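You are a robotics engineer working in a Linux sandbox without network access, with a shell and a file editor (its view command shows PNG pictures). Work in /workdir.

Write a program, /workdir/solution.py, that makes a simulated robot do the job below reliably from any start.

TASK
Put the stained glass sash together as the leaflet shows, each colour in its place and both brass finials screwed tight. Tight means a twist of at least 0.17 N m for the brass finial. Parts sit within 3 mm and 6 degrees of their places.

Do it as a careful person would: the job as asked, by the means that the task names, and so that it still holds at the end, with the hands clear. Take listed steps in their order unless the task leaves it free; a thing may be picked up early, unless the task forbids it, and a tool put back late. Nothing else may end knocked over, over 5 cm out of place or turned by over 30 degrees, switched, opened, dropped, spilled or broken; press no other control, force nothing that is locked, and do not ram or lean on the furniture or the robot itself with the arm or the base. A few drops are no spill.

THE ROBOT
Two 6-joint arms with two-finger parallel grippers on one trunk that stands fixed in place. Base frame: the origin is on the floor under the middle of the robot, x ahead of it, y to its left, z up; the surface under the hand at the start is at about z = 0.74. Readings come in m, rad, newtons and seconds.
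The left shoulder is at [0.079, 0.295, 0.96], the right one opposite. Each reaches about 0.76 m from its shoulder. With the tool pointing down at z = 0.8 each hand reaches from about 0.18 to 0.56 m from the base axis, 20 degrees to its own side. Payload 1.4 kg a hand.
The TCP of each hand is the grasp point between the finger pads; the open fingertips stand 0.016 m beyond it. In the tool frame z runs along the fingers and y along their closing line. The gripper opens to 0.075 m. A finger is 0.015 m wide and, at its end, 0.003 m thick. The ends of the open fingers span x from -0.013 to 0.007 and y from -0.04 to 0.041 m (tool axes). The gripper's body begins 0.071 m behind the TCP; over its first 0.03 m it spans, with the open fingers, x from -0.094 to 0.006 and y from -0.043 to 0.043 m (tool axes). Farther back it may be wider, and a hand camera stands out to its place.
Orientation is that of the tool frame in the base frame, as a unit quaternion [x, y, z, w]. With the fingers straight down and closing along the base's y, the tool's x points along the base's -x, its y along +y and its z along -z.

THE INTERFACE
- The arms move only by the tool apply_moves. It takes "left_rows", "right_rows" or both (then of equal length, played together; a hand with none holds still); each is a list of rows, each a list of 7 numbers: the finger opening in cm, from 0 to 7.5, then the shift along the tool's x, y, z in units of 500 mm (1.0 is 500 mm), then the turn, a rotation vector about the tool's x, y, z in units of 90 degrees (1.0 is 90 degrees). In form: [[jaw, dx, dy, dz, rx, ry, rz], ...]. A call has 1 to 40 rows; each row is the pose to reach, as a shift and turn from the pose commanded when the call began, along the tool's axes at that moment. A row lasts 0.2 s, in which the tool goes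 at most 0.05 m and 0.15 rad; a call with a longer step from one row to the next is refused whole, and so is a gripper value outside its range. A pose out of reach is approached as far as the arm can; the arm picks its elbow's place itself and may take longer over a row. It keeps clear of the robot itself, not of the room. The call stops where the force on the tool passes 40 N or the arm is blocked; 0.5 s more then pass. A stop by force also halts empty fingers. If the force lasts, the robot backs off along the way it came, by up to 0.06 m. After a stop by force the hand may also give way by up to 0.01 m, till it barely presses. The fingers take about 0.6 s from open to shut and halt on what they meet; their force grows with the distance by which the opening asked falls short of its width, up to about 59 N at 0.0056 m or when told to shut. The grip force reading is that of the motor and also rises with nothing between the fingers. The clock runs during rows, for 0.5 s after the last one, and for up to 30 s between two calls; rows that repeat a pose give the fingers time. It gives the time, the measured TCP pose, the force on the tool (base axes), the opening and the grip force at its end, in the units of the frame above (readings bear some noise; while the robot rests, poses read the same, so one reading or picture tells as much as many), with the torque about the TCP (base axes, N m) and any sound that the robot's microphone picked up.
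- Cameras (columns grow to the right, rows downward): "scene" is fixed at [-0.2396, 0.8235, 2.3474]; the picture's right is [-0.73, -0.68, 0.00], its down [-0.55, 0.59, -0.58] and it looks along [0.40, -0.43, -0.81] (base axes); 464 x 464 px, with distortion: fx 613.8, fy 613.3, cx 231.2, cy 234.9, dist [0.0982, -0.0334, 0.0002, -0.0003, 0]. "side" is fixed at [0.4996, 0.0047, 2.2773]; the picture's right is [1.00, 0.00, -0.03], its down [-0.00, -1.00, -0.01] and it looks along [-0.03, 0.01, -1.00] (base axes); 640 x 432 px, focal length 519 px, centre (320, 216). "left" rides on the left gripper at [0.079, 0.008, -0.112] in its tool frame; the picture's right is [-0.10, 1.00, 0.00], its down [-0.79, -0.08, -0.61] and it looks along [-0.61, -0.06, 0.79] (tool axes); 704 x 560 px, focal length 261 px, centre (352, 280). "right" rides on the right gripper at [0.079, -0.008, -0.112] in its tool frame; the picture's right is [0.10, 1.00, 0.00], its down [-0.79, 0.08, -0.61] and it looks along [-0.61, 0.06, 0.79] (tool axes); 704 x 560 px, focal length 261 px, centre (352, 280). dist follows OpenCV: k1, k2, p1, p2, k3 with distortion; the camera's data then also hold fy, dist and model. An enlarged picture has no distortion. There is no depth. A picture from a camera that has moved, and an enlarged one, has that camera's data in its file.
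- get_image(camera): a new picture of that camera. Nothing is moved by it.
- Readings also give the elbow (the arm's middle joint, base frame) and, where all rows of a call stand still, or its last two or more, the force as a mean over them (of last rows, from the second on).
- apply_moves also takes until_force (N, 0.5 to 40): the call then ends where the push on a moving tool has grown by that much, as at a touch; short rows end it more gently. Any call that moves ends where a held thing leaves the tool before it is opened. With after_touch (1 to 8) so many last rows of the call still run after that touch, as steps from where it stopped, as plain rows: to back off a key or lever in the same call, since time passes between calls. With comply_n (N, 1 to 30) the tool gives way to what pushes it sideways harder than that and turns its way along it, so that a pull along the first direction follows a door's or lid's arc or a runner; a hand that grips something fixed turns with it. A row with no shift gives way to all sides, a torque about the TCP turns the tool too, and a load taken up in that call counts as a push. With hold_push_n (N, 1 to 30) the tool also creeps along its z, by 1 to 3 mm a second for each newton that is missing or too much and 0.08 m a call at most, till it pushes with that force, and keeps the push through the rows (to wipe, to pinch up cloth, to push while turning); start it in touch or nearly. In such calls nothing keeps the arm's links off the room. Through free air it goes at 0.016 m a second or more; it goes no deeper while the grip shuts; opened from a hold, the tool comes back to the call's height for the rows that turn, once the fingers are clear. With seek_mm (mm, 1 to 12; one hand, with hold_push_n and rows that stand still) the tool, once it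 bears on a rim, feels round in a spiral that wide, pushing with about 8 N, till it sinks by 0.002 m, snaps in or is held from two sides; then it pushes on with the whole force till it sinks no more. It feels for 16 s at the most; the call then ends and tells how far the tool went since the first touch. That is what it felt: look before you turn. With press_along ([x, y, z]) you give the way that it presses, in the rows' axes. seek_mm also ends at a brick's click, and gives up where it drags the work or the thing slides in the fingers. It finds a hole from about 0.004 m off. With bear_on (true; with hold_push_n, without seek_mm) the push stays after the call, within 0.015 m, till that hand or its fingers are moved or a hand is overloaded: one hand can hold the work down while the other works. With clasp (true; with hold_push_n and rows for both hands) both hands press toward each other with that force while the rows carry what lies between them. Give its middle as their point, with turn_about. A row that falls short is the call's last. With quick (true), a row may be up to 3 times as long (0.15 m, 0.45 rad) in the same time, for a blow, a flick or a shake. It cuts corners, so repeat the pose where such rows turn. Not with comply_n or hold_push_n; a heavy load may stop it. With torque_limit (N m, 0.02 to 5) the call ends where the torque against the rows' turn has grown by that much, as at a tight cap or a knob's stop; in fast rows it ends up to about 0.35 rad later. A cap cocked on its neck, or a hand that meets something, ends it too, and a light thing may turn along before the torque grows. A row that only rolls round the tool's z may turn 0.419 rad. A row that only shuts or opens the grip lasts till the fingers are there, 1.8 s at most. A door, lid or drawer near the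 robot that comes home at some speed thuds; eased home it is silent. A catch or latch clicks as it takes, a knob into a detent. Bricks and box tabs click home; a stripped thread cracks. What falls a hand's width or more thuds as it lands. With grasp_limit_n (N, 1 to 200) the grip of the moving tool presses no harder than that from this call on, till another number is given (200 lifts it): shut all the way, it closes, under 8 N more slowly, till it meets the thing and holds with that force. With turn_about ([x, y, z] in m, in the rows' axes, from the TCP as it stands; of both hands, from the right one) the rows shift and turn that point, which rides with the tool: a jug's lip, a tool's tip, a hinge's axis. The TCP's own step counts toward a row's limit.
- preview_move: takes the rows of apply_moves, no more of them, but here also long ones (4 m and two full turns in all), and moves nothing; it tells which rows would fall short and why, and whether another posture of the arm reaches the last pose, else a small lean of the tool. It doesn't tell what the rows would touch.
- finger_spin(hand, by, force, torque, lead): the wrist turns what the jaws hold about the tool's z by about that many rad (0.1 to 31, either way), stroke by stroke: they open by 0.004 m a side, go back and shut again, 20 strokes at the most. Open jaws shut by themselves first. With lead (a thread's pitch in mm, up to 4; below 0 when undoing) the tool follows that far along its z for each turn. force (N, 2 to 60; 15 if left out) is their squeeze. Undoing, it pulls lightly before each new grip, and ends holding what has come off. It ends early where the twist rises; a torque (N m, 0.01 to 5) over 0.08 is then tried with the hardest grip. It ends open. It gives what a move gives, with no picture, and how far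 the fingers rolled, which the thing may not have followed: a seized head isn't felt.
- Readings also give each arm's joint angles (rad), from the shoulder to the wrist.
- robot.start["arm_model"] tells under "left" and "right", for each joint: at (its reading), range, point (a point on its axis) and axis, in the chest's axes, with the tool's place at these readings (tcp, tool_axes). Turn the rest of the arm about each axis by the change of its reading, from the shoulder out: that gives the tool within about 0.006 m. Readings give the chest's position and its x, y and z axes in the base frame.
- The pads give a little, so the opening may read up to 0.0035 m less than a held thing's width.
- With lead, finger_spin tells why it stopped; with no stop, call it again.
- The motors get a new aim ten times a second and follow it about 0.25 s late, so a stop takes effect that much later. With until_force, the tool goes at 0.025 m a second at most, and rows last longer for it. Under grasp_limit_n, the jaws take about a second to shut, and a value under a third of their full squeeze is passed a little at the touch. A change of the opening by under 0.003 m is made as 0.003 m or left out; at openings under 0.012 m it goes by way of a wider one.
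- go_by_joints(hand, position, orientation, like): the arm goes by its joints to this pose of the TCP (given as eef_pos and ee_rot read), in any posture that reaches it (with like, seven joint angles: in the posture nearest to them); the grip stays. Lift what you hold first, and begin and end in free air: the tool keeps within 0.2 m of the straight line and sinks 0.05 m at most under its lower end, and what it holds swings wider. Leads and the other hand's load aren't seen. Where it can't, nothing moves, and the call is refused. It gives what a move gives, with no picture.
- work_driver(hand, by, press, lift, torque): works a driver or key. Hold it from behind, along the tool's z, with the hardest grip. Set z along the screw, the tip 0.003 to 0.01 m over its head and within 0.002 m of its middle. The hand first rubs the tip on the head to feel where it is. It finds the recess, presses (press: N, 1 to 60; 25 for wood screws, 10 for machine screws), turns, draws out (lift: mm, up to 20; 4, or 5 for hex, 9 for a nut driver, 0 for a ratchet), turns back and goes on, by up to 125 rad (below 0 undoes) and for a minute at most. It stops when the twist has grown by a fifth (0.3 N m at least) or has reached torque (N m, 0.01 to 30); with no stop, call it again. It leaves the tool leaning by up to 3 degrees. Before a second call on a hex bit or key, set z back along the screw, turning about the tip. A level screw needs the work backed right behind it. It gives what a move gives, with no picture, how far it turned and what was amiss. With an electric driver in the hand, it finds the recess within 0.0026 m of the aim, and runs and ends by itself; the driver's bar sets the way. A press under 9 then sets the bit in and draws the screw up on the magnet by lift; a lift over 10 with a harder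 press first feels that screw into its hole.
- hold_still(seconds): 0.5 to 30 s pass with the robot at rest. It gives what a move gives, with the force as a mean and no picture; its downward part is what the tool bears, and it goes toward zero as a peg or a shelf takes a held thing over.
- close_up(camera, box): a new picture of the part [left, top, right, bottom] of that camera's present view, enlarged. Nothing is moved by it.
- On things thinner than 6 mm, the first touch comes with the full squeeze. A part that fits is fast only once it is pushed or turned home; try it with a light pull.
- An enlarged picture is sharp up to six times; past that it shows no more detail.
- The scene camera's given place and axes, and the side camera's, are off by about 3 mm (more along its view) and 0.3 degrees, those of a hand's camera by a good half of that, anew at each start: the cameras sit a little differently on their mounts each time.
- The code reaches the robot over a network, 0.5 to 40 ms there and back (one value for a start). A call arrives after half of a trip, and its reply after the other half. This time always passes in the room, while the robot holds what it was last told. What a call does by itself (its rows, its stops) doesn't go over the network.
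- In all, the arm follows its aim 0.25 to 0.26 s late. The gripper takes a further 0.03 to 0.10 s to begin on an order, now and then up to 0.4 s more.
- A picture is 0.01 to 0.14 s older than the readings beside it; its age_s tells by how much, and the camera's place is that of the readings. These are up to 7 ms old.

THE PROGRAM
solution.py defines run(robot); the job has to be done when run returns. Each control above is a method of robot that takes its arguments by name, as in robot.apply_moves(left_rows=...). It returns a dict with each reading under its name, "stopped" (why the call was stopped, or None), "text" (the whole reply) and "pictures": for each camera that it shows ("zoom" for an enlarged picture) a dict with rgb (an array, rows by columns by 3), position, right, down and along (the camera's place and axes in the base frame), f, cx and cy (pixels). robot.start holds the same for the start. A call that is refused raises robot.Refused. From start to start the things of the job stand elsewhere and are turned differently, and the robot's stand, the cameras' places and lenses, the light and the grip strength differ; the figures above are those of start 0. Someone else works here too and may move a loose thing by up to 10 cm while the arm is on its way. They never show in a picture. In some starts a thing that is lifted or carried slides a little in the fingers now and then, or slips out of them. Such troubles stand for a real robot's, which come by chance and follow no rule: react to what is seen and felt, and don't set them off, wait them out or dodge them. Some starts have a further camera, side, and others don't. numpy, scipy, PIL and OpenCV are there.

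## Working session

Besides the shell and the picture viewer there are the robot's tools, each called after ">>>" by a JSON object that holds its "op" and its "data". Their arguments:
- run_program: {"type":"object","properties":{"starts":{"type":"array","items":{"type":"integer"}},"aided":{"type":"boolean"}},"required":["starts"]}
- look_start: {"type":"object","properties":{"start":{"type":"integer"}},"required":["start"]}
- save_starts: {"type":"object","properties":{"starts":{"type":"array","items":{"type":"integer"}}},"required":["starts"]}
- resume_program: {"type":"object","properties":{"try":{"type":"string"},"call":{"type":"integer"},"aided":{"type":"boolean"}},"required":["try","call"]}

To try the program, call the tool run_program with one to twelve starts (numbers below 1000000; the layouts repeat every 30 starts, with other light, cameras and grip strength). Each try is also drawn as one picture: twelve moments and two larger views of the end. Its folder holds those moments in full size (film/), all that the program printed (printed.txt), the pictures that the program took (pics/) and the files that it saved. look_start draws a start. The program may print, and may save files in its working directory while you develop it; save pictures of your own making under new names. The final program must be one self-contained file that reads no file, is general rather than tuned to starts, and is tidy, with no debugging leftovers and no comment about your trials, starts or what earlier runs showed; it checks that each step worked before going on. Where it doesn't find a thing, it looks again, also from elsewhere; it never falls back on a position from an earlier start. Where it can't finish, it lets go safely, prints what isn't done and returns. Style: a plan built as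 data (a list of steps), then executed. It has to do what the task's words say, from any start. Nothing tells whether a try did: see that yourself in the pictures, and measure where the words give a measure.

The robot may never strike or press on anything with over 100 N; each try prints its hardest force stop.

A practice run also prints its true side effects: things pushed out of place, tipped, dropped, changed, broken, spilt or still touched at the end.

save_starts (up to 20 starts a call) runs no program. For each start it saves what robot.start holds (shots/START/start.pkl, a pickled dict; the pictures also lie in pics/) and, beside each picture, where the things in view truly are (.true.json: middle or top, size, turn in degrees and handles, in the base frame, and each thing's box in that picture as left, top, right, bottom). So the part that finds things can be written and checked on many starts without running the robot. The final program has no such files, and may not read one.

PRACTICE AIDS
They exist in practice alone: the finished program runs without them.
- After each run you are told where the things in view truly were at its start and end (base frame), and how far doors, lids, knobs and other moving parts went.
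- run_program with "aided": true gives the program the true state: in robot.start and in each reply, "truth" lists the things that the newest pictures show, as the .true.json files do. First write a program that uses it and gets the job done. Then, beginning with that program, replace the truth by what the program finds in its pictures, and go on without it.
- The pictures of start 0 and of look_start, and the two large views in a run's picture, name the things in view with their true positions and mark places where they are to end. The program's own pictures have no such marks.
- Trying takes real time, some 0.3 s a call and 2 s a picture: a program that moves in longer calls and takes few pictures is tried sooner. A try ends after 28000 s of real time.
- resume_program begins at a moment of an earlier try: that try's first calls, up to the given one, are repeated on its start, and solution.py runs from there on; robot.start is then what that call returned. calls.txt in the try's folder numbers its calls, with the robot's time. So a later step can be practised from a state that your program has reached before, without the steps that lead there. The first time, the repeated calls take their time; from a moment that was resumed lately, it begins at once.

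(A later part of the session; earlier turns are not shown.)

```bash
cd /workdir; cat src/e_scene.py src/h_hands.py
```

```text
# ---------------------------------------------------------------------------------------------------------------------
# The scene: what stands where, what a ray meets, and how far a hand stays from it all.

FAR, ARMS_APART = 0.03, 0.045
ROBOT_BODY = Solids([grid((-0.25, 0.187), (-0.415, 0.415), (0, 0.925)), grid((-0.2, 0.03), span(0.16), (0.9, 2)),
                     *[grid(span(0.12, 0.06), span(0.12, 0.3 * side), (0.9, 1.02)) for side in SIDE.values()]])


class NoWay(Trouble):
    """No free path was found."""


class Scene:
    def __init__(self, robot):
        self.filter, self.bodies, self.table = Filter(), [], None
        self.arms = [Arm(robot, self.filter, hand) for hand in SIDE]
        self.arms[0].other, self.arms[1].other = self.arms[::-1]

    def add(self, kind, carrier, local, sigma):
        self.bodies.append(Body(self.filter, kind, carrier, local, sigma))
        return self.bodies[-1]

    def save(self):
        return self.filter.mean.copy(), self.filter.covariance.copy(), [(body, body.carrier, body.local) for body in self.bodies]

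    def restore(self, saved):
        self.filter.mean, self.filter.covariance, self.bodies = saved[0].copy(), saved[1].copy(), [body for body, _, _ in saved[2]]
        for body, carrier, local in saved[2]:
            body.carrier, body.local = carrier, local

    def all(self, kind):
        return [body for body in self.bodies if body.kind == kind]

    def held(self, arm):
        return next((body for body in self.bodies if body.carrier is arm), None)

    def poses(self, without=()):
        """Where the bodies stand, leaving out some of them with all that they carry."""
        return {body: body.pose() for body in self.bodies if not any(body.rides_on(other) for other in without)}

    def inside_table(self, points):
        """How far within the table's rim points lie."""
        if self.table is None:
            return np.ones(points.shape[:-1])
        return -(points[..., :2] @ self.table[:, :2].T + self.table[:, 2]).max(axis=-1)

    def cast(self, camera, rays):
        """How far each ray from a camera gets, as a multiple of the ray, and the material that it meets."""
        origin = camera.pose()[:3, 3]
        nearest = (TABLE_Z - 2 * MM - origin[2]) / np.minimum(rays[:, 2], -1e-6)
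        material = np.where(self.inside_table(origin + nearest[:, None] * rays) > 0, TABLE, UNKNOWN)
        if not len(rays):
            return nearest, material
        for body, T in self.poses().items():
            ball = np.r_[apply(T, [body.shape.centre])[0], body.shape.radius]
            near = np.flatnonzero((ball_hits(origin, rays, ball[None]) < nearest) | (np.linalg.norm(ball[:3] - origin) < ball[3]))
            if len(near):
                t = body.shape.hits(apply(inverse(T), [origin])[0], rays[near] @ T[:3, :3])
                material[near[t < nearest[near]]] = body.shape.material
                nearest[near] = np.minimum(nearest[near], t)
        for arm in self.arms:
            balls = arm.balls(which=slice(None))
            balls[:, 3] += 1.5 * MM if arm.camera is camera else 3 * MM
            t = ball_hits(origin, rays, balls[np.linalg.norm(balls[:, :3] - origin, axis=1) > balls[:, 3] + 0.02])
            material[t < nearest] = UNKNOWN
            nearest = np.minimum(nearest, t)
        return nearest, material


def gaps(points, radii, standing):
    """For each set of balls (sets x balls x 3), the least gap to the standing bodies; FAR at the most."""
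    least = np.full(len(points), FAR)
    radii = np.broadcast_to(radii, points.shape[:2])
    low = np.nonzero(points[..., 2] - radii < max([apply(T, b.shape.box)[:, 2].max() for b, T in standing.items()], default=0) + FAR)
    sets, points, radii = low[0], points[low], radii[low]
    for body, T in standing.items():
        box = apply(T, body.shape.box)
        near = np.flatnonzero(np.abs(points[:, 1] - box[:, 1].mean()) < np.ptp(box[:, 1]) / 2 + radii + FAR)
        near = near[np.all(np.abs(points[near] - box.mean(axis=0)) < np.ptp(box, axis=0) / 2 + radii[near, None] + FAR, axis=1)]
        if len(near):
            np.minimum.at(least, sets[near], body.shape.rough.distance(apply(inverse(T), points[near])) - radii[near])
    return least


def hand_gaps(arm, q, opening, standing, table_allowance=0.0):
    """For each posture, the least gap between the arm and the bodies, the table or the robot's own body."""
    links = arm.links(q)
    centres, radii = arm_balls(links)
    points, radii = np.concatenate([apply(links[:, 6], hand_balls(opening)[..., :3]), centres], axis=1), np.r_[SHUT_HAND[:, 3], radii]
    own = ROBOT_BODY.distance(points[:, COARSE].reshape(-1, 3)).reshape(len(q), -1) - radii[COARSE]
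    table = points[..., 2] - radii - TABLE_Z + table_allowance
    return np.min([gaps(points, radii, standing), own.min(axis=1), table.min(axis=1)], axis=0)


def arm_gaps(arm, q, balls, load=np.zeros((0, 3))):
    """For each posture, the least gap between the arm with its load and the balls of the other arm."""
    links, hand = arm.links(q), np.vstack([hand_balls(arm.width)[COARSE], np.pad(load[::6], ((0, 0), (0, 1)), constant_values=0.01)])
    centres, radii = arm_balls(links)
    points, radii = np.concatenate([apply(links[:, 6], hand[:, :3]), centres], axis=1), np.r_[hand[:, 3], radii]
    nearest = (cdist(points.reshape(-1, 3), balls[:, :3]) - balls[:, 3]).min(axis=1)
    return (nearest.reshape(len(q), -1) - radii).min(axis=1)


def load_points(scene, body):
    """Points on a body and on all that it carries, in its own axes."""
    back = inverse(body.pose())
    return np.vstack([apply(back @ other.pose(), other.shape.skin) for other in scene.bodies if other.rides_on(body)])


def way_out(tools):
    """The direction in which a hand leaves a grasp: between straight up and straight back."""
    return unit(Z - tools[..., :3, 2])


def joint_line(a, b):
    return np.linspace(a, b, int(np.abs(b - a) @ [30, 30, 25, 18, 18, 10]) + 2)[1:]


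def connect(ends, samples, is_free):
    """Grows a tree of free routes from either end toward each sample, till both reach one; gives that route, or None."""
    def grow(tree, target):
        route = min(tree, key=lambda route: np.linalg.norm(route[-1] - target))
        line = joint_line(route[-1], target)
        free = np.r_[is_free(line), False].argmin()
        if free == len(line) or free > 3:
            tree.append(route + [line[-1 if free == len(line) else free - 2]])
            return tree[-1]
        return route

    trees = [[[end]] for end in ends]
    for sample, (first, second) in itertools.product(samples, (trees, trees[::-1])):
        route = grow(first, sample)
        rest = grow(second, route[-1])
        if np.allclose(rest[-1], route[-1]):
            return (route + rest[-2::-1])[::1 if first is trees[0] else -1]
    return None


def straightened(route, is_free):
    """A route with its corners cut, in small steps."""
    path = np.vstack([route[0], *[joint_line(a, b) for a, b in zip(route, route[1:])]])
    for share in (1, 0.8, 0.6, 0.45, 0.3, 0.2, 0.12) if len(route) > 2 else ():
        for at in np.linspace(0, 1 - share, int(2.2 / share) - 1):
            a, b = (round(part * (len(path) - 1)) for part in (at, at + share))
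            line = joint_line(path[a], path[b])
            if len(line) < b - a - 1 and is_free(line).all():
                path = np.vstack([path[:a + 1], line, path[b + 1:]])
    return path[1:]


def find_path(scene, arm, goal):
    """A path of joint angles to the goal that keeps a margin from everything, or as much of it as its ends do."""
    held, balls, random = scene.held(arm), arm.other.balls(), np.random.default_rng(0)
    standing = scene.poses([held] if held else [])
    load = apply(held.relative(), load_points(scene, held)) if held else np.zeros((0, 3))

    def room(q):
        least = np.minimum(hand_gaps(arm, q, arm.width, standing), arm_gaps(arm, q, balls, load) - ARMS_APART + 0.012)
        if held:
            points = apply(arm.links(q)[:, 6], load)
            own = ROBOT_BODY.distance(points.reshape(-1, 3)).reshape(len(q), -1).min(axis=1)
            least = np.min([least, gaps(points, 0, standing), own, points[..., 2].min(axis=1) - TABLE_Z], axis=0)
        return least

    def is_free(q):
        needed = np.min([room_there + 2.5 * margin * np.linalg.norm(q - end, axis=1) for end, room_there in zip(ends, end_rooms)], axis=0)
        return room(q) > np.minimum(margin, needed)

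    def samples(count):
        yield goal
        tools = arm.links(ends)[:, 6]
        postures = np.vstack([arm.solve(shift(length * way) @ tools) for length in (0.03, 0.06, 0.12) for way in (Z, way_out(tools))])
        for spread in np.linspace(0.15, 0.5, count):
            postures = postures[~np.isnan(postures).any(axis=1)]
            yield from postures[is_free(postures)] if len(postures) else ()
            middles = arm.q + random.uniform(-0.3, 1.3, (8, 1)).clip(0, 1) * (goal - arm.q)
            raised = arm.solve(shift(random.uniform([-0.1, -0.1, 0.03], [0.1, 0.1, 0.25], (8, 3))) @ arm.links(middles)[:, 6])
            scattered = middles + spread * (random.normal(size=(8, 6)) * [0.7, 0.7, 0.7, 0.7, 0.5, 0.7] - [0, 1, 0.3, 0, 0, 0])
            postures = np.vstack([raised[:4], np.clip(scattered, JOINT_LOW + JOINT_MARGIN, JOINT_HIGH - JOINT_MARGIN)])

    ends = np.array([arm.q, goal])
    end_rooms = room(ends) - 2 * MM
    for margin, count in ((0.02, 6), (0.012, 8), (0.006, 20)):
        route = connect(ends, samples(count), is_free)
        if route:
            return straightened(route, is_free)
    raise NoWay(f"the {arm} finds no free way")


# ---------------------------------------------------------------------------------------------------------------------
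# Looking and moving about.

REST = np.array([-0.6, -0.1, 1.3, 1.45, np.pi / 2, 0])
TRAVEL_PACE = 0.042


class Lost(Trouble):
    def __init__(self, body):
        super().__init__(f"the {body} isn't where it was")
        self.body = body


def corners(*bodies):
    return np.vstack([apply(body.pose(), body.shape.box) for body in bodies])


def in_sight(scene, view, points):
    """Whether most of these points lie in a view, with nothing known before them."""
    rays = points - view.camera.pose()[:3, 3]
    return np.mean(view.shows(*view.project(points)) & (scene.cast(view.camera, rays)[0] > 0.9)) > 0.75


def share_in_sight(eye, points, balls, standing):
    """The share of the points that neither the balls nor, from some way off, the standing bodies hide from the eye."""
    rays = points - eye - 0.05 * unit(points - eye)
    hits = [body.shape.rough.hits(apply(inverse(T), [eye])[0], rays @ T[:3, :3]) for body, T in standing.items()]
    return np.mean(np.min([ball_hits(eye, points - eye, balls), *hits], axis=0) > 1)


def unsettle(body, mm):
    """Allows that a body has shifted by about so many mm: between the fingers, with its holder, or on the table."""
    if isinstance(body.carrier, Arm):
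        body.loosen(doubt([mm, 0.1 * mm, mm], [0.2 * mm, 1.2 * mm, 0.2 * mm]), inverse(body.relative()))
    elif body.carrier:
        body.loosen(doubt([0.3, 0.2, 0.1], 0.2) * max(1, mm))
        unsettle(body.carrier, mm)
    else:
        body.jog(mm, min(mm * 0.05 / body.shape.radius, 30))


def other_poses(body):
    """How else a body may be where it was, each way with its doubt: slid down in the fingers, stuck higher up in its holder,
    or, if it is a lying finial, resting another way."""
    local, radius, centre = body.relative(), body.shape.radius, shift(body.shape.centre)
    if isinstance(body.carrier, Arm):
        down = unit(body.carrier.pose()[2, :3] * [-1, 0, -1])
        return [(shift(slip * down) @ local, doubt(0.3, 0.3)) for slip in np.arange(6 * MM, min(0.045, 0.6 * radius), 6 * MM)]
    if body.carrier:
        slants = centre @ turn(Y, np.array([0, -20, 20][:3 if body.kind == "cross bar" else 1]) * DEG) @ inverse(centre)
        return [(shift(rise * Z) @ local @ slant, doubt([0.7, 0.3, 4], [0.7, 0.3 / radius, 0.5]))
                for rise in np.arange(8, 41, 8) * MM for slant in slants]
    if body.kind == "finial" and local[2, 2] < 0.5:
        flat = local @ inverse(rest_of("finial", local))
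        return [(T, doubt(0, 0)) for rest in RESTS["finial"][:2] for T in flat @ turn(Z, [0, np.pi]) @ rest if not np.allclose(T, local, atol=0.05)]
    return []


def bore_evidence(scene, view, finial):
    """End on, a finial's outline is the same either way round. Where its base should show: from -1 to 1, whether the bore does."""
    T, eye = finial.pose(), view.camera.pose()[:3, 3]
    rings = apply(T, lathe([(r, 0) for r in (2.5, 3.5, 5, 7)], sides=24) * MM)
    if unit(T[:3, 3] - eye) @ T[:3, 2] < 0.5 or not in_sight(scene, view, rings):
        return 0.0
    bore, chamfer, base, beyond = np.log(at_points(view, view.rgb[..., 0], rings, 0) + 15.0).reshape(4, -1)
    step = np.median(np.maximum(np.abs(bore - base), np.abs(chamfer - base)))
    return np.clip(step / (np.median(np.abs(beyond - base)) + 0.03) / 2 - 2, -1, 1)


class Hands:
    def __init__(self, robot):
        self.robot, self.scene = robot, Scene(robot)
        self.arms = self.scene.arms

    def picture(self, camera, points=None, border=0.02):
        """A view from a camera, enlarged to the points and a border round them."""
        whole = camera.whole
        corner, size = np.zeros(2), whole.size
        if points is not None:
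            pixels, depths = whole.project(points)
            reach = border * whole.f / max(depths.min(), 0.05)
            low, high = np.clip([pixels.min(axis=0) - reach, pixels.max(axis=0) + reach], 0, whole.size)
            size = whole.size * np.clip(np.max((high - low) / whole.size), 1 / 6, 1)
            corner = np.clip((low + high - size) / 2, 0, whole.size - size)
        if size[0] > 0.8 * whole.size[0] and camera.carrier:
            reply, name = self.robot.get_image(camera=camera.kind), camera.kind
        else:
            reply, name = self.robot.close_up(camera=camera.kind, box=np.r_[corner, corner + size].astype(int).tolist()), "zoom"
        return View(reply["pictures"][name], camera)

    def locate(self, bodies, arms, spots=None, leeway=0.7, needed=1.0, hidden=False):
        """Looks at bodies, or at spots of them, and corrects the model. They are expected to have shifted by a leeway (mm);
        failing that, farther, or the cameras aren't quite where they seem, or the first body has taken another pose.
        That one has to be seen, unless it may be hidden; the others may always lie out of sight."""
        scene, first = self.scene, bodies[0]
        views = [self.picture(arm.camera, spot) for arm in arms for spot in spots or [corners(*bodies)]]
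        before, tried, ambiguous = scene.save(), [], first.kind == "finial" and not first.carrier
        for mm, astray, other in [(leeway, [], ()), (4, [], ()), (leeway, arms, ()), (11, [], ()), *[(4, [], way) for way in other_poses(first)]]:
            if other:
                first.put(first.carrier, *other)
            for body in bodies:
                unsettle(body, mm)
            for arm in astray:
                arm.mistrust()
            supports = fit(scene, views, scene.bodies)
            shares = [certainty(supports, body) if body in supports or body is first and (tried or not hidden) else 2.1 for body in bodies]
            merit = np.mean(shares) + 2 * np.mean(list(supports.values()) or [0]) - 0.1 * min(len(tried), 3) - 0.2 * bool(astray)
            if ambiguous:
                evidence = sum(bore_evidence(scene, view, first) for view in views)
                merit, shares[0] = merit + 1.5 * evidence, shares[0] * (evidence > -0.7)
            tried.append((merit - 9 * (min(shares) < needed), shares, scene.save()))
            scene.restore(before)
            if min(shares) > 2 and np.median(list(supports.values()) or [1]) > SEEN_WELL and not ambiguous:
                break
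        _, shares, after = max(tried, key=lambda result: result[0])
        if min(shares) < needed:
            raise Lost(bodies[np.argmin(shares)])
        scene.restore(after)

    def travel(self, arm, goal, alone=False):
        """Goes to a posture through free air; the other arm makes way if it has to."""
        other = arm.other
        if np.isnan(goal).any():
            raise Trouble(f"the {arm} can't reach that far")
        if np.abs(goal - arm.q).max() < 0.02:
            return
        if arm.astray:
            arm.resume()
        way = np.linspace(arm.q, goal, 8)[1:]
        if not alone and arm_gaps(arm, way, other.balls()).min() < ARMS_APART + 0.045 and not self.scene.held(other):
            try:
                self.travel(other, REST, alone=True)
            except NoWay:
                self.travel(arm, REST, alone=True)
                self.travel(other, REST, alone=True)
        arm.follow(find_path(self.scene, arm, goal), TRAVEL_PACE)

    def withdraw(self, arm, way):
        """Backs an open hand off in a straight line till nothing is between its fingers."""
        tools = shift(np.arange(0.02, 0.15, 0.01)[:, None] * way) @ arm.pose()
        q = arm.solve(tools, margin=0.4)
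        reached = ~np.isnan(q).any(axis=1)
        if reached.any():
            clear = hand_gaps(arm, q[reached], 0, self.scene.poses()) > 0.015
            arm.glide(tools[reached][clear.argmax() if clear.any() else -1])

    def watch(self, arm, points, busy=(), along=None, farthest=0.42):
        """Brings a hand's camera to where it sees the points, best along a line, clear of the other arm's busy postures."""
        scene, other, target = self.scene, arm.other, points.mean(axis=0)
        heading, dip, distance, roll, aside = grid(np.arange(0, 360, 15) * DEG, np.array([15, 30, 45, 60, 80]) * DEG,
                                                   (0.25, 0.3, 0.35, farthest), (-0.9, -0.45, 0, 0.45, 0.9), (0, 15 * DEG)).T
        eyes = shift(target) @ turn(Z, heading) @ turn(Y, np.pi / 2 + dip) @ shift(-distance[:, None] * Z)
        q = arm.solve(eyes @ turn(Z, roll) @ turn(Y, aside) @ shift(-arm.camera.local[:3, 3]), margin=1.5)
        q = np.vstack([q[~np.isnan(q).any(axis=1)], arm.q])
        cameras = arm.links(q)[:, 6] @ arm.camera.local
        sights = apply(inverse(cameras), [target])[:, 0]
        costs = 3 * np.linalg.norm(sights, axis=1) + 0.15 * np.linalg.norm(q - arm.q, axis=1) + 0.2 * np.any(q != arm.q, axis=1)
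        costs[(unit(sights) @ unit(np.array([0, -0.45, 1])) < 0.93) | (sights[:, 2] < 0.17)] = np.inf
        if along is not None:
            costs += 2 * (1 - (unit(target - cameras[:, :3, 3]) @ along) ** 2)
        hiding, standing, barred = other.balls(), scene.poses(), 0
        balls = np.vstack([hiding, *[other.balls(posture) for posture in busy if not np.isnan(posture).any()]])
        screens = {body: T for body, T in standing.items() if np.linalg.norm(body.centre() - target) > body.shape.radius}
        for k in np.argsort(costs)[:np.isfinite(costs).sum()]:
            if (arm_gaps(arm, q[k][None], balls)[0] > ARMS_APART + 0.005 and share_in_sight(cameras[k, :3, 3], points, hiding, screens) > 0.7
                    and hand_gaps(arm, q[k][None], arm.width, standing)[0] > 0.02):
                with contextlib.suppress(NoWay):
                    self.travel(arm, q[k], alone=True)
                    return [arm]
                barred += 1
                if barred > 2:
                    break
        return []

    def watch_any(self, body):
        """Brings the cameras of the free hands to where they see a body."""
        return [eye for arm in self.arms if not self.scene.held(arm) for eye in self.watch(arm, corners(body), farthest=0.5)]
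```

```bash
cd /workdir; cat src/k_work.py
```

```text
# ---------------------------------------------------------------------------------------------------------------------
# Handling: taking a part, setting it down, setting it into a seat, and screwing a finial down.

PECKS = np.array([[0, 0], [0, 0], [0.7, 0], [-0.7, 0], [0, 0.6], [0, -0.6], [1.4, 0], [-1.4, 0]]) * MM
EMPTY, STROKE_OPENING, DRAG_PRESS = 1.2 * MM, 36 * MM, 5
Stroke = namedtuple("Stroke", "grip pace torque")
RUNNING_STROKE, FIRM_STROKE, PITCH = Stroke(25, 0.04, 0.22), Stroke(45, 0.008, 0.24), 1 * MM


def is_tight(strokes):
    """Judges by the firm strokes, newest first, each as the height before it and whether it reached the torque. A tight finial
    is down and has stopped the hand twice, or has sunk no more while the firm fingers slid round it."""
    heights, stops = zip(*strokes) if strokes else ((), ())
    return (sum(stops[:2]) == 2 or len(heights) > 4 and heights[4] - heights[0] < 0.2 * MM) and heights[0] < 2.5 * MM


def squared(body, local, grasp):
    """The pose that a body takes in the hand when the fingers press it square and into their middle."""
    across = local[1, :3]
    if body.kind == "finial" and abs(across[2]) < 0.8:
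        across = unit(across * [1, 1, 0])
    else:
        across = np.sign(across) * (np.abs(across) == np.abs(across).max())
    point, axis = apply(local, [grasp.points])[0], np.cross(local[:3, :3] @ across, Y)
    return shift(point * [1, 0, 1]) @ turn(unit(axis), np.arcsin(np.linalg.norm(axis))) @ shift(-point) @ local


def backed_off(tool, length):
    return shift(length * way_out(tool)) @ tool


class Fitting:
    """A part on its way to a goal in a holder. Its seat is the middle of its underside there, in the holder's axes."""

    def __init__(self, step, arm, part, holder, goal):
        box = apply(goal, part.shape.box)
        self.step, self.arm, self.part, self.holder, self.goal = step, arm, part, holder, goal
        self.socket, self.length = shift([*box[:, :2].mean(axis=0), box[:, 2].min()]), np.ptp(box[:, 0]) / 2
        self.twist, self.lever = inverse(self.socket) @ goal, max(0.03, self.length)
        self.entry, self.inside = step.entry * MM, step.inside * MM

    def seat(self, height=0.0):
        return self.holder.pose() @ self.socket @ shift(height * Z)

    def tool(self, height, aside=(0, 0)):
        return self.seat(height) @ shift([*aside, 0]) @ self.twist @ inverse(self.part.relative())

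    def foot(self):
        return (self.part.relative() @ inverse(self.twist))[:3, 3]

    def height(self):
        return (inverse(self.seat()) @ self.part.pose() @ inverse(self.twist))[2, 3]

    def slant(self):
        return np.arccos(min(1, (inverse(self.seat()) @ self.part.pose() @ inverse(self.twist))[2, 2]))

    def release(self):
        """The height down to which the hand can follow the part."""
        grasp, fall = self.twist @ inverse(self.part.relative()), self.step.fall * MM
        return fall and min(lowest_heights(self.step, grasp[None], self.arm.width + 3 * MM)[0], fall)

    def spots(self):
        """The places to look at closely, each as the corners of a box."""
        boxes = [span(0.02, x * MM) for x in (-STUD_X, STUD_X)] if self.step.kind == "head rail" else [span(2 * self.length)]
        return [apply(self.seat(self.entry), grid(xs, span(0.02), (-0.005, 0.02))) for xs in boxes]


class Worker(Surveyor):
    def __init__(self, robot):
        super().__init__(robot)
        self.frame = self.groups[0][0]
        self.planner, self.origins, self.whereabouts = Planner(self.scene, self.frame), {}, {}

    def settle(self, arm, target, point=FINGERTIP, within=0.7 * MM, yaw_weight=0.04):
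        """Steers till a point of the tool is over its place."""
        for _ in range(4):
            miss, twist = arm.miss(target, point), as_twist(target @ inverse(arm.pose()))[3:]
            if np.linalg.norm(miss * [1, 1, 0.25]) < within and np.linalg.norm(twist * [0.04, 0.04, yaw_weight]) < within:
                break
            arm.steer(target, point, yaw_weight)

    def take(self, way):
        """Closes a hand on a body, looking at it on the way."""
        arm, body, grasp = way.arm, way.body, way.grasp
        if min(hand_gaps(arm, arm.q[None], opening, self.scene.poses())[0] for opening in (0, grasp.openings)) < 8 * MM:
            self.travel(arm, REST)
        arm.jaw = arm.width = grasp.openings
        self.travel(arm, arm.solve(backed_off(body.pose() @ grasp.poses, 0.045), margin=0.7))
        for length in (0.016, 0):
            expected = inverse(arm.pose()) @ body.pose() @ grasp.poses
            spot = apply(body.pose(), grasp.points + grid(*[span(min(0.12, 2 * body.shape.radius))] * 3))
            self.locate([body], [arm], [spot], hidden=not length)
            surprise = as_twist(inverse(arm.pose() @ expected) @ body.pose() @ grasp.poses)
            if np.linalg.norm(surprise * np.repeat([1, 0.05], 3)) > 8 * MM + length / 2:
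                raise Trouble(f"the {body} stands a little elsewhere")
            arm.glide(backed_off(body.pose() @ grasp.poses, length))
        self.settle(arm, body.pose() @ grasp.poses, within=1.2 * MM)
        self.origins.setdefault(body, (body.carrier, body.relative()))
        if body.kind == "rack":
            arm.grip(grasp.widths - 2.5 * MM * (not grasp.rough), 12)
        else:
            arm.grip(0)
        if not -3 * MM < arm.width - grasp.widths < 3 * MM + 8 * MM * grasp.rough or arm.width < EMPTY < grasp.widths:
            arm.grip(grasp.openings)
            raise Lost(body)
        self.whereabouts[body] = [(body.carrier, body.relative())]
        local = inverse(arm.pose()) @ body.pose()
        body.put(arm, local if slides(body, grasp) else squared(body, local, grasp), doubt(0.3, 0.3))
        unsettle(body, 4 if grasp.rough else 1.5)
        if not grasp.widths:
            arm.burden = [(5, LINKS[5] + FINGERTIP, -DRAG_PRESS / 9.81)]
        elif not slides(body, grasp):
            arm.burden = [(5, LINKS[5] + apply(body.relative(), [body.shape.centre])[0], MASSES[body.kind.split()[-1]])]

    def extract(self, arm, body):
        """Lifts a held part straight up till it is free, or as far as the arm can."""
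        lifts = shift(np.arange(0.01, 0.17, 0.005)[:, None] * Z)
        lifts = lifts[:1 + np.sum(~np.isnan(arm.solve(lifts[1:] @ arm.pose(), margin=0.3)).any(axis=1))]
        free = gaps(apply(lifts @ body.pose(), body.shape.skin), 0, self.scene.poses([body])) > 8 * MM
        arm.trace((lifts @ arm.pose())[:np.r_[free, True].argmax() + 1], 0.008, learn=False)

    def let_go(self, arm, opening):
        arm.burden = []
        arm.follow([arm.q], 0.01, learn=False)
        arm.grip(opening)

    def set_down(self, arm, tool, opening):
        """Lowers what a hand holds onto the table, lets go, and looks where it has come to rest."""
        body, tool = self.scene.held(arm), shift(-1.5 * MM * Z) @ tool
        arm.glide(tool, 0.006, learn=False)
        arm.steer(tool, FINGERTIP, learn=False)
        T = at_rest(body.kind, body.pose())
        self.let_go(arm, opening)
        body.put(None, T)
        body.jog(2, 2)
        self.whereabouts.pop(body)
        self.withdraw(arm, way_out(arm.pose()))
        self.locate([body], [arm], leeway=1)

    def carry(self, way):
        """Takes a body and sets it down on the table."""
        arm, body, grasp = way.arm, way.body, way.grasp
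        level = stays_level(body, grasp)
        path = self.planner.level_path(arm, body, grasp, self.scene.poses(), way.goal) if level else way.goal[None]
        if path is None:
            raise Trouble(f"there is no free way for the {body}")
        load = apply(inverse(grasp.poses), load_points(self.scene, body))
        if arm_gaps(arm, arm.solve(path @ grasp.poses, margin=0), arm.other.balls(), load).min() < ARMS_APART + 0.08:
            self.travel(arm.other, REST)
        self.take(way)
        tool = way.goal @ (grasp.poses if level or grasp.rough else inverse(body.relative()))
        if level:
            arm.glide(path[0] @ grasp.poses, 0.006, learn=False)
            arm.trace(path @ grasp.poses, 0.008, learn=False)
        else:
            self.extract(arm, body)
            self.travel(arm, arm.solve(shift(0.02 * Z) @ tool, margin=0.5))
            if not grasp.rough:
                self.locate([body], [arm])
                tool = way.goal @ inverse(body.relative())
        self.set_down(arm, tool, grasp.openings)

    def align(self, fitting, eyes, height):
        """Brings the part over its entry, by eye."""
        arm = fitting.arm
        for _ in range(3):
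            self.settle(arm, fitting.tool(height), fitting.foot(), 0.6 * MM, fitting.lever)
            foreseen = fitting.tool(height)
            self.locate([fitting.part, fitting.holder], eyes, fitting.spots(), leeway=0.5)
            if np.linalg.norm(apply(inverse(foreseen) @ fitting.tool(height), [fitting.foot()]) - fitting.foot()) < 1.2 * MM:
                break

    def is_square(self, fitting, eyes):
        """Looks whether the part has stayed upright; one that rests on a rim with one end turns in the fingers instead."""
        with contextlib.suppress(Lost):
            self.locate([fitting.part, fitting.holder], eyes, fitting.spots(), leeway=1)
        return fitting.slant() < 4 * DEG

    def enter(self, fitting, eyes, start, aside, pushes):
        """Lowers the part in short steps till it is inside; where it sticks, pushes and wiggles it. Tells whether it got in."""
        arm, foot, stalls = fitting.arm, fitting.foot(), 0
        self.settle(arm, fitting.tool(start, aside), foot, 0.4 * MM, fitting.lever)
        while fitting.height() > fitting.inside:
            before = fitting.height()
            caught = before < fitting.entry - 2 * MM
            if stalls < 2:
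                arm.steer(fitting.tool(before - (3.5 + 2 * stalls) * MM, aside), foot, fitting.lever, learn=False)
            elif (stalls < 4 and pushes or stalls < 6 and caught) and (stalls > 2 or self.is_square(fitting, eyes)):
                arm.press(-min(3 * stalls - 2, 7) * Z + caught * (-1) ** stalls * min(stalls, 4) * fitting.seat()[:3, 0], foot)
            else:
                return False
            stalls = 0 if before - fitting.height() > (1 if stalls < 2 else 2.5) * MM else stalls + 1
        return self.is_square(fitting, eyes)

    def lower(self, fitting):
        """Lowers the part as far as the hand can follow it. Tells whether it got deep enough to be let go."""
        arm, end = fitting.arm, fitting.release()
        for _ in range(6):
            before = fitting.height()
            if before < end + 1.5 * MM:
                break
            arm.glide(fitting.tool(max(end, before - 0.04)), 0.007, learn=False)
            if before - fitting.height() < 1 * MM:
                arm.press(-6 * Z, fitting.foot())
                if before - fitting.height() < 2 * MM:
                    break
        return fitting.height() < max(end + 4 * MM, 0.7 * fitting.entry)

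    def insert(self, fitting):
        """Brings a held part to its seat, watched by the other hand's camera, and lets it go in there."""
        arm, part, holder = fitting.arm, fitting.part, fitting.holder
        self.travel(arm, arm.solve(fitting.tool(fitting.entry + 0.022), margin=0.5))
        busy = arm.solve(np.array([fitting.tool(fitting.entry), fitting.tool(fitting.release())]), margin=0)
        eyes = [arm] + self.watch(arm.other, np.vstack(fitting.spots()), busy, arm.pose()[:3, 1])
        self.locate([part, holder], eyes, [corners(part, holder)])
        self.align(fitting, eyes, fitting.entry + (15 if fitting.step.fall or fitting.entry > 0.06 else 7) * MM)
        self.whereabouts[part].insert(0, (holder, fitting.goal))
        start = fitting.entry + 3 * MM
        for attempt, aside in enumerate(PECKS):
            if self.enter(fitting, eyes, start, aside, attempt > 1) and self.lower(fitting):
                break
            start = min(fitting.entry, fitting.height() + fitting.length * fitting.slant() + 2 * MM) + 3 * MM
            arm.glide(fitting.tool(start + 2 * MM), 0.005, learn=False)
            self.locate([part, holder], eyes, fitting.spots(), leeway=1)
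        else:
            raise Trouble(f"the {part} doesn't go in")
        self.let_go(arm, arm.width + 13 * MM)
        part.put(*self.whereabouts.pop(part)[0], doubt([0.5, 0.5, 3], 0.7))
        self.withdraw(arm, Z)
        self.locate([part], [arm] + self.watch(arm.other, corners(part), along=arm.pose()[:3, 1]), leeway=1.5)

    def transfer(self, way, step):
        """Takes a part and sets it into a holder."""
        self.take(way)
        self.extract(way.arm, way.body)
        self.insert(Fitting(step, way.arm, way.body, way.holder, way.goal))

    def twist(self, arm, tools, grip, pace, torque):
        """Grips a finial, turns it through these poses and lets go. Tells whether the torque was reached on the way."""
        self.settle(arm, tools[0], within=1 * MM)
        arm.grip(0, grip)
        if abs(arm.width - 24 * MM) > 3 * MM:
            raise Trouble("the fingers didn't close on the finial")
        try:
            arm.trace(shift(-1 * MM * Z) @ tools[1:], pace, learn=False, torque_limit=torque)
        except Stopped:
            pass
        reason = arm.reply["stopped"] or ""
        arm.grip(STROKE_OPENING)
        return "torque grew" in reason

    def screw(self, step, finial):
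        """Runs a finial down its stud in strokes; just over the head rail, goes on with slow, firm ones till it is tight."""
        arm, angles = max(((arm, stroke_angles(arm, self.frame.pose() @ seat_of(step))) for arm in self.arms), key=lambda pair: len(pair[1]))
        if len(angles) < 10:
            raise Trouble("no hand reaches the finial")
        fitting = Fitting(step, arm, finial, self.frame, seat_of(step, -THREAD * MM))
        turns = turn(Z, angles) @ FINIAL_GRASP
        arm.jaw = arm.width = STROKE_OPENING
        self.travel(arm, arm.solve(fitting.seat(0.035) @ turns[0], margin=0.5))
        eyes = [arm] + self.watch(arm.other, fitting.spots()[0], arm.solve(fitting.seat() @ turns[::6], margin=0), arm.pose()[:3, 0])
        self.locate([finial, self.frame], eyes, fitting.spots(), leeway=1.5)
        arm.glide(fitting.seat(fitting.height()) @ turns[0])
        stopped, firm_strokes = False, []
        for _ in range(1200 // len(angles)):
            height = fitting.height()
            free_run = np.sum(angles[0] - angles < 2 * np.pi * (height - 0.5 * MM) / PITCH)
            firm = stopped or free_run < 10
            tools = fitting.seat(height) @ turns[:12 if firm else free_run]
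            stopped = self.twist(arm, tools, *(FIRM_STROKE if firm else RUNNING_STROKE))
            firm_strokes = [(height, stopped), *firm_strokes] if firm else []
            if is_tight(firm_strokes):
                return self.withdraw(arm, Z)
            reached = np.argmax(np.trace(inverse(arm.pose()) @ tools, axis1=1, axis2=2))
            arm.trace(tools[reached::-1], 0.09, quick=True)
            finial.loosen(doubt([0, 0, 1], 0))
            self.locate([finial, self.frame], eyes, fitting.spots(), leeway=1)
        raise Trouble("the finial doesn't get tight")
```

```bash
cd /workdir; cat src/l_main.py src/j_survey.py
```

```text
# ---------------------------------------------------------------------------------------------------------------------
# The job: its tasks, what is done when one of them fails, and the plan.

Task = namedtuple("Task", "words action arguments")
ATTEMPTS = 12


class Builder(Worker):
    def __init__(self, robot):
        super().__init__(robot)
        self.site, self.seated = np.eye(4), {}

    def open_steps(self):
        return [step for step in STEPS if step not in self.seated or self.seated[step].carrier is not self.frame]

    def prepare(self):
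        """Brings the frame to where the hands reach its seats, and the parts to where they can be taken. Where a rough grasp
        leaves a thing isn't known beforehand, so the rest is then planned anew."""
        for _ in range(8):
            self.site, moves = self.planner.best_preparation(self.open_steps(), self.site)
            for move in moves:
                if move.holder:
                    self.transfer(move, SHELVING)
                else:
                    self.carry(move)
                if move.grasp.rough:
                    break
            else:
                return

    def fetch(self, step):
        """The way to take a step's part and set it in; where there is none, things are moved first."""
        for gap in LEAST_GAPS:
            standing, self.planner.least_gap = self.scene.poses(), gap
            parts = [part for other, part in self.planner.jobs(self.open_steps(), standing) if other.kind == step.kind]
            way = next(filter(None, (self.planner.fitting(step, part, standing) for part in parts)), None)
            if way:
                return way
            self.prepare()
        raise Trouble(f"no hand can bring the {step.kind} to its seat")

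    def sits(self, step):
        T = inverse(seat_of(step)) @ self.seated[step].relative()
        return np.linalg.norm(T[:2, 3]) < 2.5 * MM and T[2, 3] < 2.5 * MM and T[2, 2] > np.cos(5 * DEG)

    def install(self, step):
        """Sets a part into the frame and sees that it sits there. One that was left stuck is drawn out and set in again."""
        if step in self.open_steps():
            way = self.fetch(step)
            self.seated[step] = way.body
        else:
            part = self.seated[step]
            self.locate([part], self.watch_any(part), leeway=1.5)
            way = not self.sits(step) and self.planner.fitting(step, part, self.scene.poses())
        if way:
            self.transfer(way, step)
        if not self.sits(step):
            raise Trouble(f"the {step.kind} doesn't sit in its place")

    def tighten(self, step):
        self.screw(step, self.seated[step])

    def put_back(self, body):
        """Brings a rack or the block back to where it stood, in stages if need be."""
        home = self.origins[body][1]
        x, y, yaw = grid(*[np.arange(-0.03, 0.031, 0.006)] * 2, (0, -0.2, 0.2)).T
        order = np.argsort(np.hypot(x, y) + 0.03 * np.abs(yaw))
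        goals = (home @ shift(np.column_stack([x, y, 0 * x])) @ turn(Z, yaw))[order[np.hypot(x, y)[order] < 0.031]]
        for gap in LEAST_GAPS:
            away, standing, self.planner.least_gap = as_twist(inverse(home) @ body.pose()), self.scene.poses(), gap
            if np.linalg.norm(away[:3]) < 0.04 and abs(away[5]) < 24 * DEG:
                return
            way = self.planner.carrying(body, standing, goals) or self.planner.carrying(body, standing, between(home, body.pose(), 8)[:5])
            if way:
                self.carry(way)
        raise Trouble(f"the {body} isn't back in its place")

    def tidy(self):
        for body in self.scene.all("rack") + self.scene.all("block"):
            if body in self.origins:
                self.put_back(body)
        for arm in self.arms:
            self.travel(arm, REST)

    def put_away(self, arm, body):
        """Gets rid of what a hand holds: back into its holder, or onto the table."""
        holder, local = self.whereabouts[body][-1]
        if body.kind in LEVEL_LOADS:
            return self.set_down(arm, at_rest(body.kind, body.pose()) @ inverse(body.relative()), arm.width + 16 * MM)
        self.extract(arm, body)
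        if holder:
            try:
                return self.insert(Fitting(SHELVING, arm, body, holder, local))
            except Lost:
                self.extract(arm, body)
        places = self.planner.free_places(body, rest_of(body.kind, local) if not holder else np.eye(4), [self.scene.poses()])
        tools = np.vstack([local[None][:not holder], places[:300]]) @ inverse(body.relative())
        q = arm.solve(shift([[[0, 0, 0]], [[0, 0, 0.02]]]) @ tools, margin=0.5)
        for k in np.flatnonzero(~np.isnan(q).any(axis=(0, 2))):
            if hand_gaps(arm, q[:, k], arm.width + 16 * MM, self.scene.poses([body]), 3 * MM).min() > 0:
                self.travel(arm, q[1, k])
                return self.set_down(arm, tools[k], arm.width + 16 * MM)
        raise Trouble(f"there is no place to put the {body}")

    def refind(self, body, places):
        """Looks for a body in the places where it may be, and failing that all over the table."""
        for carrier, local in places:
            body.put(carrier, local, doubt(1, 1) * bool(carrier))
            eyes = self.watch_any(body)
            try:
                if eyes:
                    return self.locate([body], eyes, leeway=1.5, needed=PROVEN / SEEN_WELL)
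            except Lost:
                pass
        self.lose(body)

    def recover(self, trouble):
        """Empties and frees the hands, and finds again what has been moved or dropped."""
        lost = {}
        if isinstance(trouble, Lost) and not isinstance(trouble.body.carrier, Arm):
            lost = {body: [(body.carrier, body.relative())] for body in (trouble.body.carrier, trouble.body) if body}
        for arm in self.arms:
            body = self.scene.held(arm)
            if body:
                if body.kind != "rack":
                    arm.grip(0)
                if arm.width > EMPTY:
                    self.put_away(arm, body)
                    continue
                arm.burden, lost[body] = [], self.whereabouts.pop(body)
                body.put(*lost[body][-1], doubt(1, 1))
            if hand_gaps(arm, arm.q[None], 0, self.scene.poses())[0] < 0.012:
                arm.grip(max(arm.jaw, arm.width + 10 * MM * (arm.jaw == 0)))
                self.withdraw(arm, way_out(arm.pose()))
        for body, places in lost.items():
            if body in self.scene.bodies:
                self.refind(body, places)
        self.look_round(0, True)

    def achieve(self, task):
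        """Tries a task, and again after each failure has been dealt with. Tells whether it got done."""
        trouble = None
        for attempt in range(ATTEMPTS):
            try:
                if trouble:
                    self.recover(trouble)
                self.planner.variety = min(0.4 * attempt, 1.5)
                task.action(self, *task.arguments)
                return True
            except (Trouble, ValueError, IndexError) as failure:
                trouble = failure
                print(f"Couldn't {task.words} yet: {trouble}.")
        return False

    def give_up(self):
        """Lets go of what is still held and clears the hands, as far as that can be done safely."""
        self.missing = []
        self.achieve(Task("empty the hands", Builder.recover, [None]))
        self.achieve(PLAN[-1])


PLAN = [
    Task("find the parts", Builder.survey, []),
    Task("bring the frame and the parts in reach", Builder.prepare, []),
    *[Task(f"set in the {step.kind} at {step.x} mm", Builder.install, [step]) for step in STEPS if step.kind != "finial"],
    *[Task(f"{words} the finial at {step.x} mm", action, [step]) for step in STEPS if step.kind == "finial"
      for words, action in (("put on", Builder.install), ("tighten", Builder.tighten))],
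    Task("put the racks back and clear the hands", Builder.tidy, []),
]


def run(robot):
    builder = Builder(robot)
    for number, task in enumerate(PLAN):
        if not builder.achieve(task):
            builder.give_up()
            print("Not done:", "; ".join(task.words for task in PLAN[number:]))
            return
    print("The sash is put together and both finials are tight.")


# ---------------------------------------------------------------------------------------------------------------------
# Finding the things on the table.

THINGS = ["frame", "rack", "rack", "block", "head rail"] + 3 * ["cross bar"] + 2 * ["finial"]
LOOKOUTS = np.array([[0.1, -0.3, 1.7, 1.5, np.pi / 2, 0], [0.6, 0, 1.45, 1.5, np.pi / 2, 0], [-0.1, 0.45, 1, 1.5, np.pi / 2, -0.5],
                     [-0.75, 0.3, 1.1, 1.5, np.pi / 2, -0.9], [0.9, 0.4, 1.05, 1.5, np.pi / 2, -0.5],
                     [-0.3, 0.5, 0.95, 1.5, np.pi / 2, 0.6], [0.3, 0.5, 0.95, 1.5, np.pi / 2, 0.4],
                     [-0.35, 0.05, 1.35, 1.5, np.pi / 2, -0.2]])
LIKELY, PROVEN = 0.35, 0.38
BOXES = set(RESTS) - {"finial"}


class Surveyor(Hands):
    def __init__(self, robot):
        super().__init__(robot)
        self.groups, self.missing, self.marks, self.random = [], [], [], np.random.default_rng(0)
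        for kind in THINGS:
            base = Body(self.scene.filter, kind, None, np.eye(4), doubt(0, 0))
            self.groups.append([base] + [Body(self.scene.filter, name, base, local, doubt([1, 0.4, 0.2], [1.2, 0.4, 1]))
                                         for name, local in CONTENTS.get(kind, [])])
        self.blank, self.lookouts = self.scene.save(), LOOKOUTS

    def lose(self, body):
        """Takes a body out of the scene, with all that it carries, to be searched for."""
        group = [body] + [other for other in self.scene.bodies if other.carrier is body]
        self.scene.bodies = [other for other in self.scene.bodies if other not in group]
        self.missing.append(group)

    def overview(self, arm):
        """A whole view from a hand's camera, fitted to the known bodies, and the materials of its pixels; None if it doesn't fit."""
        view, before = self.picture(arm.camera), self.scene.save()
        if arm.camera.table_colour is None:
            arm.camera.table_colour = table_colour(view)
        supports = fit(self.scene, [view], self.scene.bodies)
        if supports and np.median(list(supports.values())) < PROVEN:
            self.scene.restore(before)
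            return view, None
        labels = materials_in(view)
        self.marks.append(at_points(view, labels, SPOTS, UNKNOWN))
        trusted = np.array(self.marks[min(2, len(self.marks) // 3):])
        self.scene.table = ConvexHull(largest_patch((trusted == TABLE).any(axis=0))[:, :2]).equations
        return view, labels

    def adopt(self, group, views, guesses, needed):
        """Adds a group to the scene if, from one of the guesses (a pose and its doubt), enough of its edges are found."""
        scene, base, before, results = self.scene, group[0], self.scene.save(), []
        for guess in guesses:
            base.put(None, *guess)
            base.jog(60, 12)
            for pane in group[1:] if base.kind == "rack" else []:
                pane.kind = glass_of(views[-1], materials_in(views[-1]), pane.pose())
            scene.bodies += group
            supports = fit(scene, views, group, within=min(0.012, base.shape.radius / 12))
            results.append((min(supports.get(base, 0), np.mean([supports.get(body, 0) for body in group])), scene.save()))
            scene.restore(before)
        share, after = max(results, key=lambda result: result[0])
        if share > needed:
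            scene.restore(after)
            self.missing.remove(group)
        return share > needed

    def prove(self, template, view, T, fallen):
        """Looks closely whether a group rests at a likely pose. A fallen part has to fit better, as it may lean a little instead."""
        scene, group, kind = self.scene, template.group, template.group[0].kind
        if not in_sight(scene, view, apply(T, np.vstack([points for _, points in template.inner]))):
            return False
        close = self.picture(view.camera, apply(T, template.corners))
        if template.radius < 0.05:
            labels, rests = materials_in(close), RESTS[kind] if fallen else [template.rest]
            guesses = [Template(group, rest).refined(scene, close, labels, T) @ rest for rest in rests]
        else:
            guesses = T @ turn(Z, [0, np.pi][:1 + (kind == "upright")]) @ template.rest
        guesses = [(at_rest(kind, guess), doubt(0, 0)) for guess in guesses]
        proven = self.adopt(group, [view, close], guesses, PROVEN + 0.12 * (fallen and kind in BOXES))
        if proven and kind == "finial":
            with contextlib.suppress(Lost):
                self.locate(group, [view.camera.carrier])
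        return proven

    def hunt(self, group, view, labels):
        """For a part that may stand or lean anyhow: where a stray patch could be it, both cameras look there. Tells whether they did."""
        scene, (part,), patch = self.scene, group, stray_patch(self.scene, view, labels, group[0].shape.material)
        if len(patch) < 100:
            return False
        sightings = [sighting(scene, view, labels, part.shape.material, patch)]
        T, score = covering_pose(scene, sightings, part.shape, self.random)
        if score < LIKELY:
            return False
        part.put(None, T)
        scene.bodies.append(part)
        try:
            eyes = self.watch_any(part)
        finally:
            scene.bodies.remove(part)
        overviews = [(view, labels) for view, labels in map(self.overview, eyes) if labels is not None]
        sightings += [sighting(scene, view, labels, part.shape.material, view.project(corners(part))[0]) for view, labels in overviews]
        T, score = covering_pose(scene, sightings, part.shape, self.random)
        if overviews and score > LIKELY:
            views = [self.picture(view.camera, apply(T, part.shape.box)) for view, _ in overviews]
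            self.adopt(group, views, [(guess, doubt(4, 5)) for guess in look_alikes(part.kind, T)], PROVEN)
        return True

    def look_for_missing(self, arm, fallen):
        """Searches a hand's view for what is missing; what has fallen may lie in any way."""
        view, labels = self.overview(arm)
        if labels is None:
            return
        absent = set()
        for group in list(self.missing):
            kind = group[0].kind
            for rest in RESTS.get(kind, [np.eye(4)])[:None if fallen else 1] if kind not in absent else []:
                template = Template(group, rest)
                found = template.search(self.scene, view, labels) if template.radius > 0.05 or self.scene.bodies else []
                if any(score > LIKELY and self.prove(template, view, T, fallen) for score, T in found):
                    break
            else:
                absent.add(kind)
        for group in self.missing if fallen else []:
            if group[0].kind in BOXES and self.hunt(group, view, labels):
                break

    def look_round(self, least, fallen):
        """Looks from one place after another till nothing is missing."""
        for number, (posture, arm) in enumerate(itertools.product(self.lookouts, self.arms)):
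            if number >= least and not self.missing:
                return
            self.travel(arm, posture)
            self.look_for_missing(arm, fallen)
        if self.missing:
            self.lookouts = LOOKOUTS + self.random.uniform(-1, 1, LOOKOUTS.shape) * [0.2, 0.05, 0.1, 0, 0.15, 0.5]
            raise Trouble("not found: " + ", ".join(group[0].kind for group in self.missing))

    def survey(self):
        """Finds the table, the things on it and the leaflet's stand, which hides a patch of the table."""
        self.scene.restore(self.blank)
        self.missing, self.marks, self.scene.table = list(self.groups), [], None
        self.look_round(8, False)
        marks = np.array(self.marks[2:])
        patch = largest_patch((marks == PAPER).any(axis=0) & (marks != TABLE).all(axis=0) & (self.scene.inside_table(SPOTS) > 0))
        if len(patch) > 50:
            hull = ConvexHull(patch[:, :2])
            front = np.argmin(np.ptp(patch[hull.simplices, 1], axis=1) * hull.equations[:, 0])
            yaw = np.arctan2(hull.equations[front, 0], -hull.equations[front, 1])
            T = shift(patch[hull.simplices[front, 0]]) @ turn(Z, yaw)
            x, y, _ = apply(inverse(T), patch).T
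            self.scene.add("leaflet", None, T @ shift((x[y < 0.04].min() + x[y < 0.04].max()) / 2 * X), doubt(0, 0))
```

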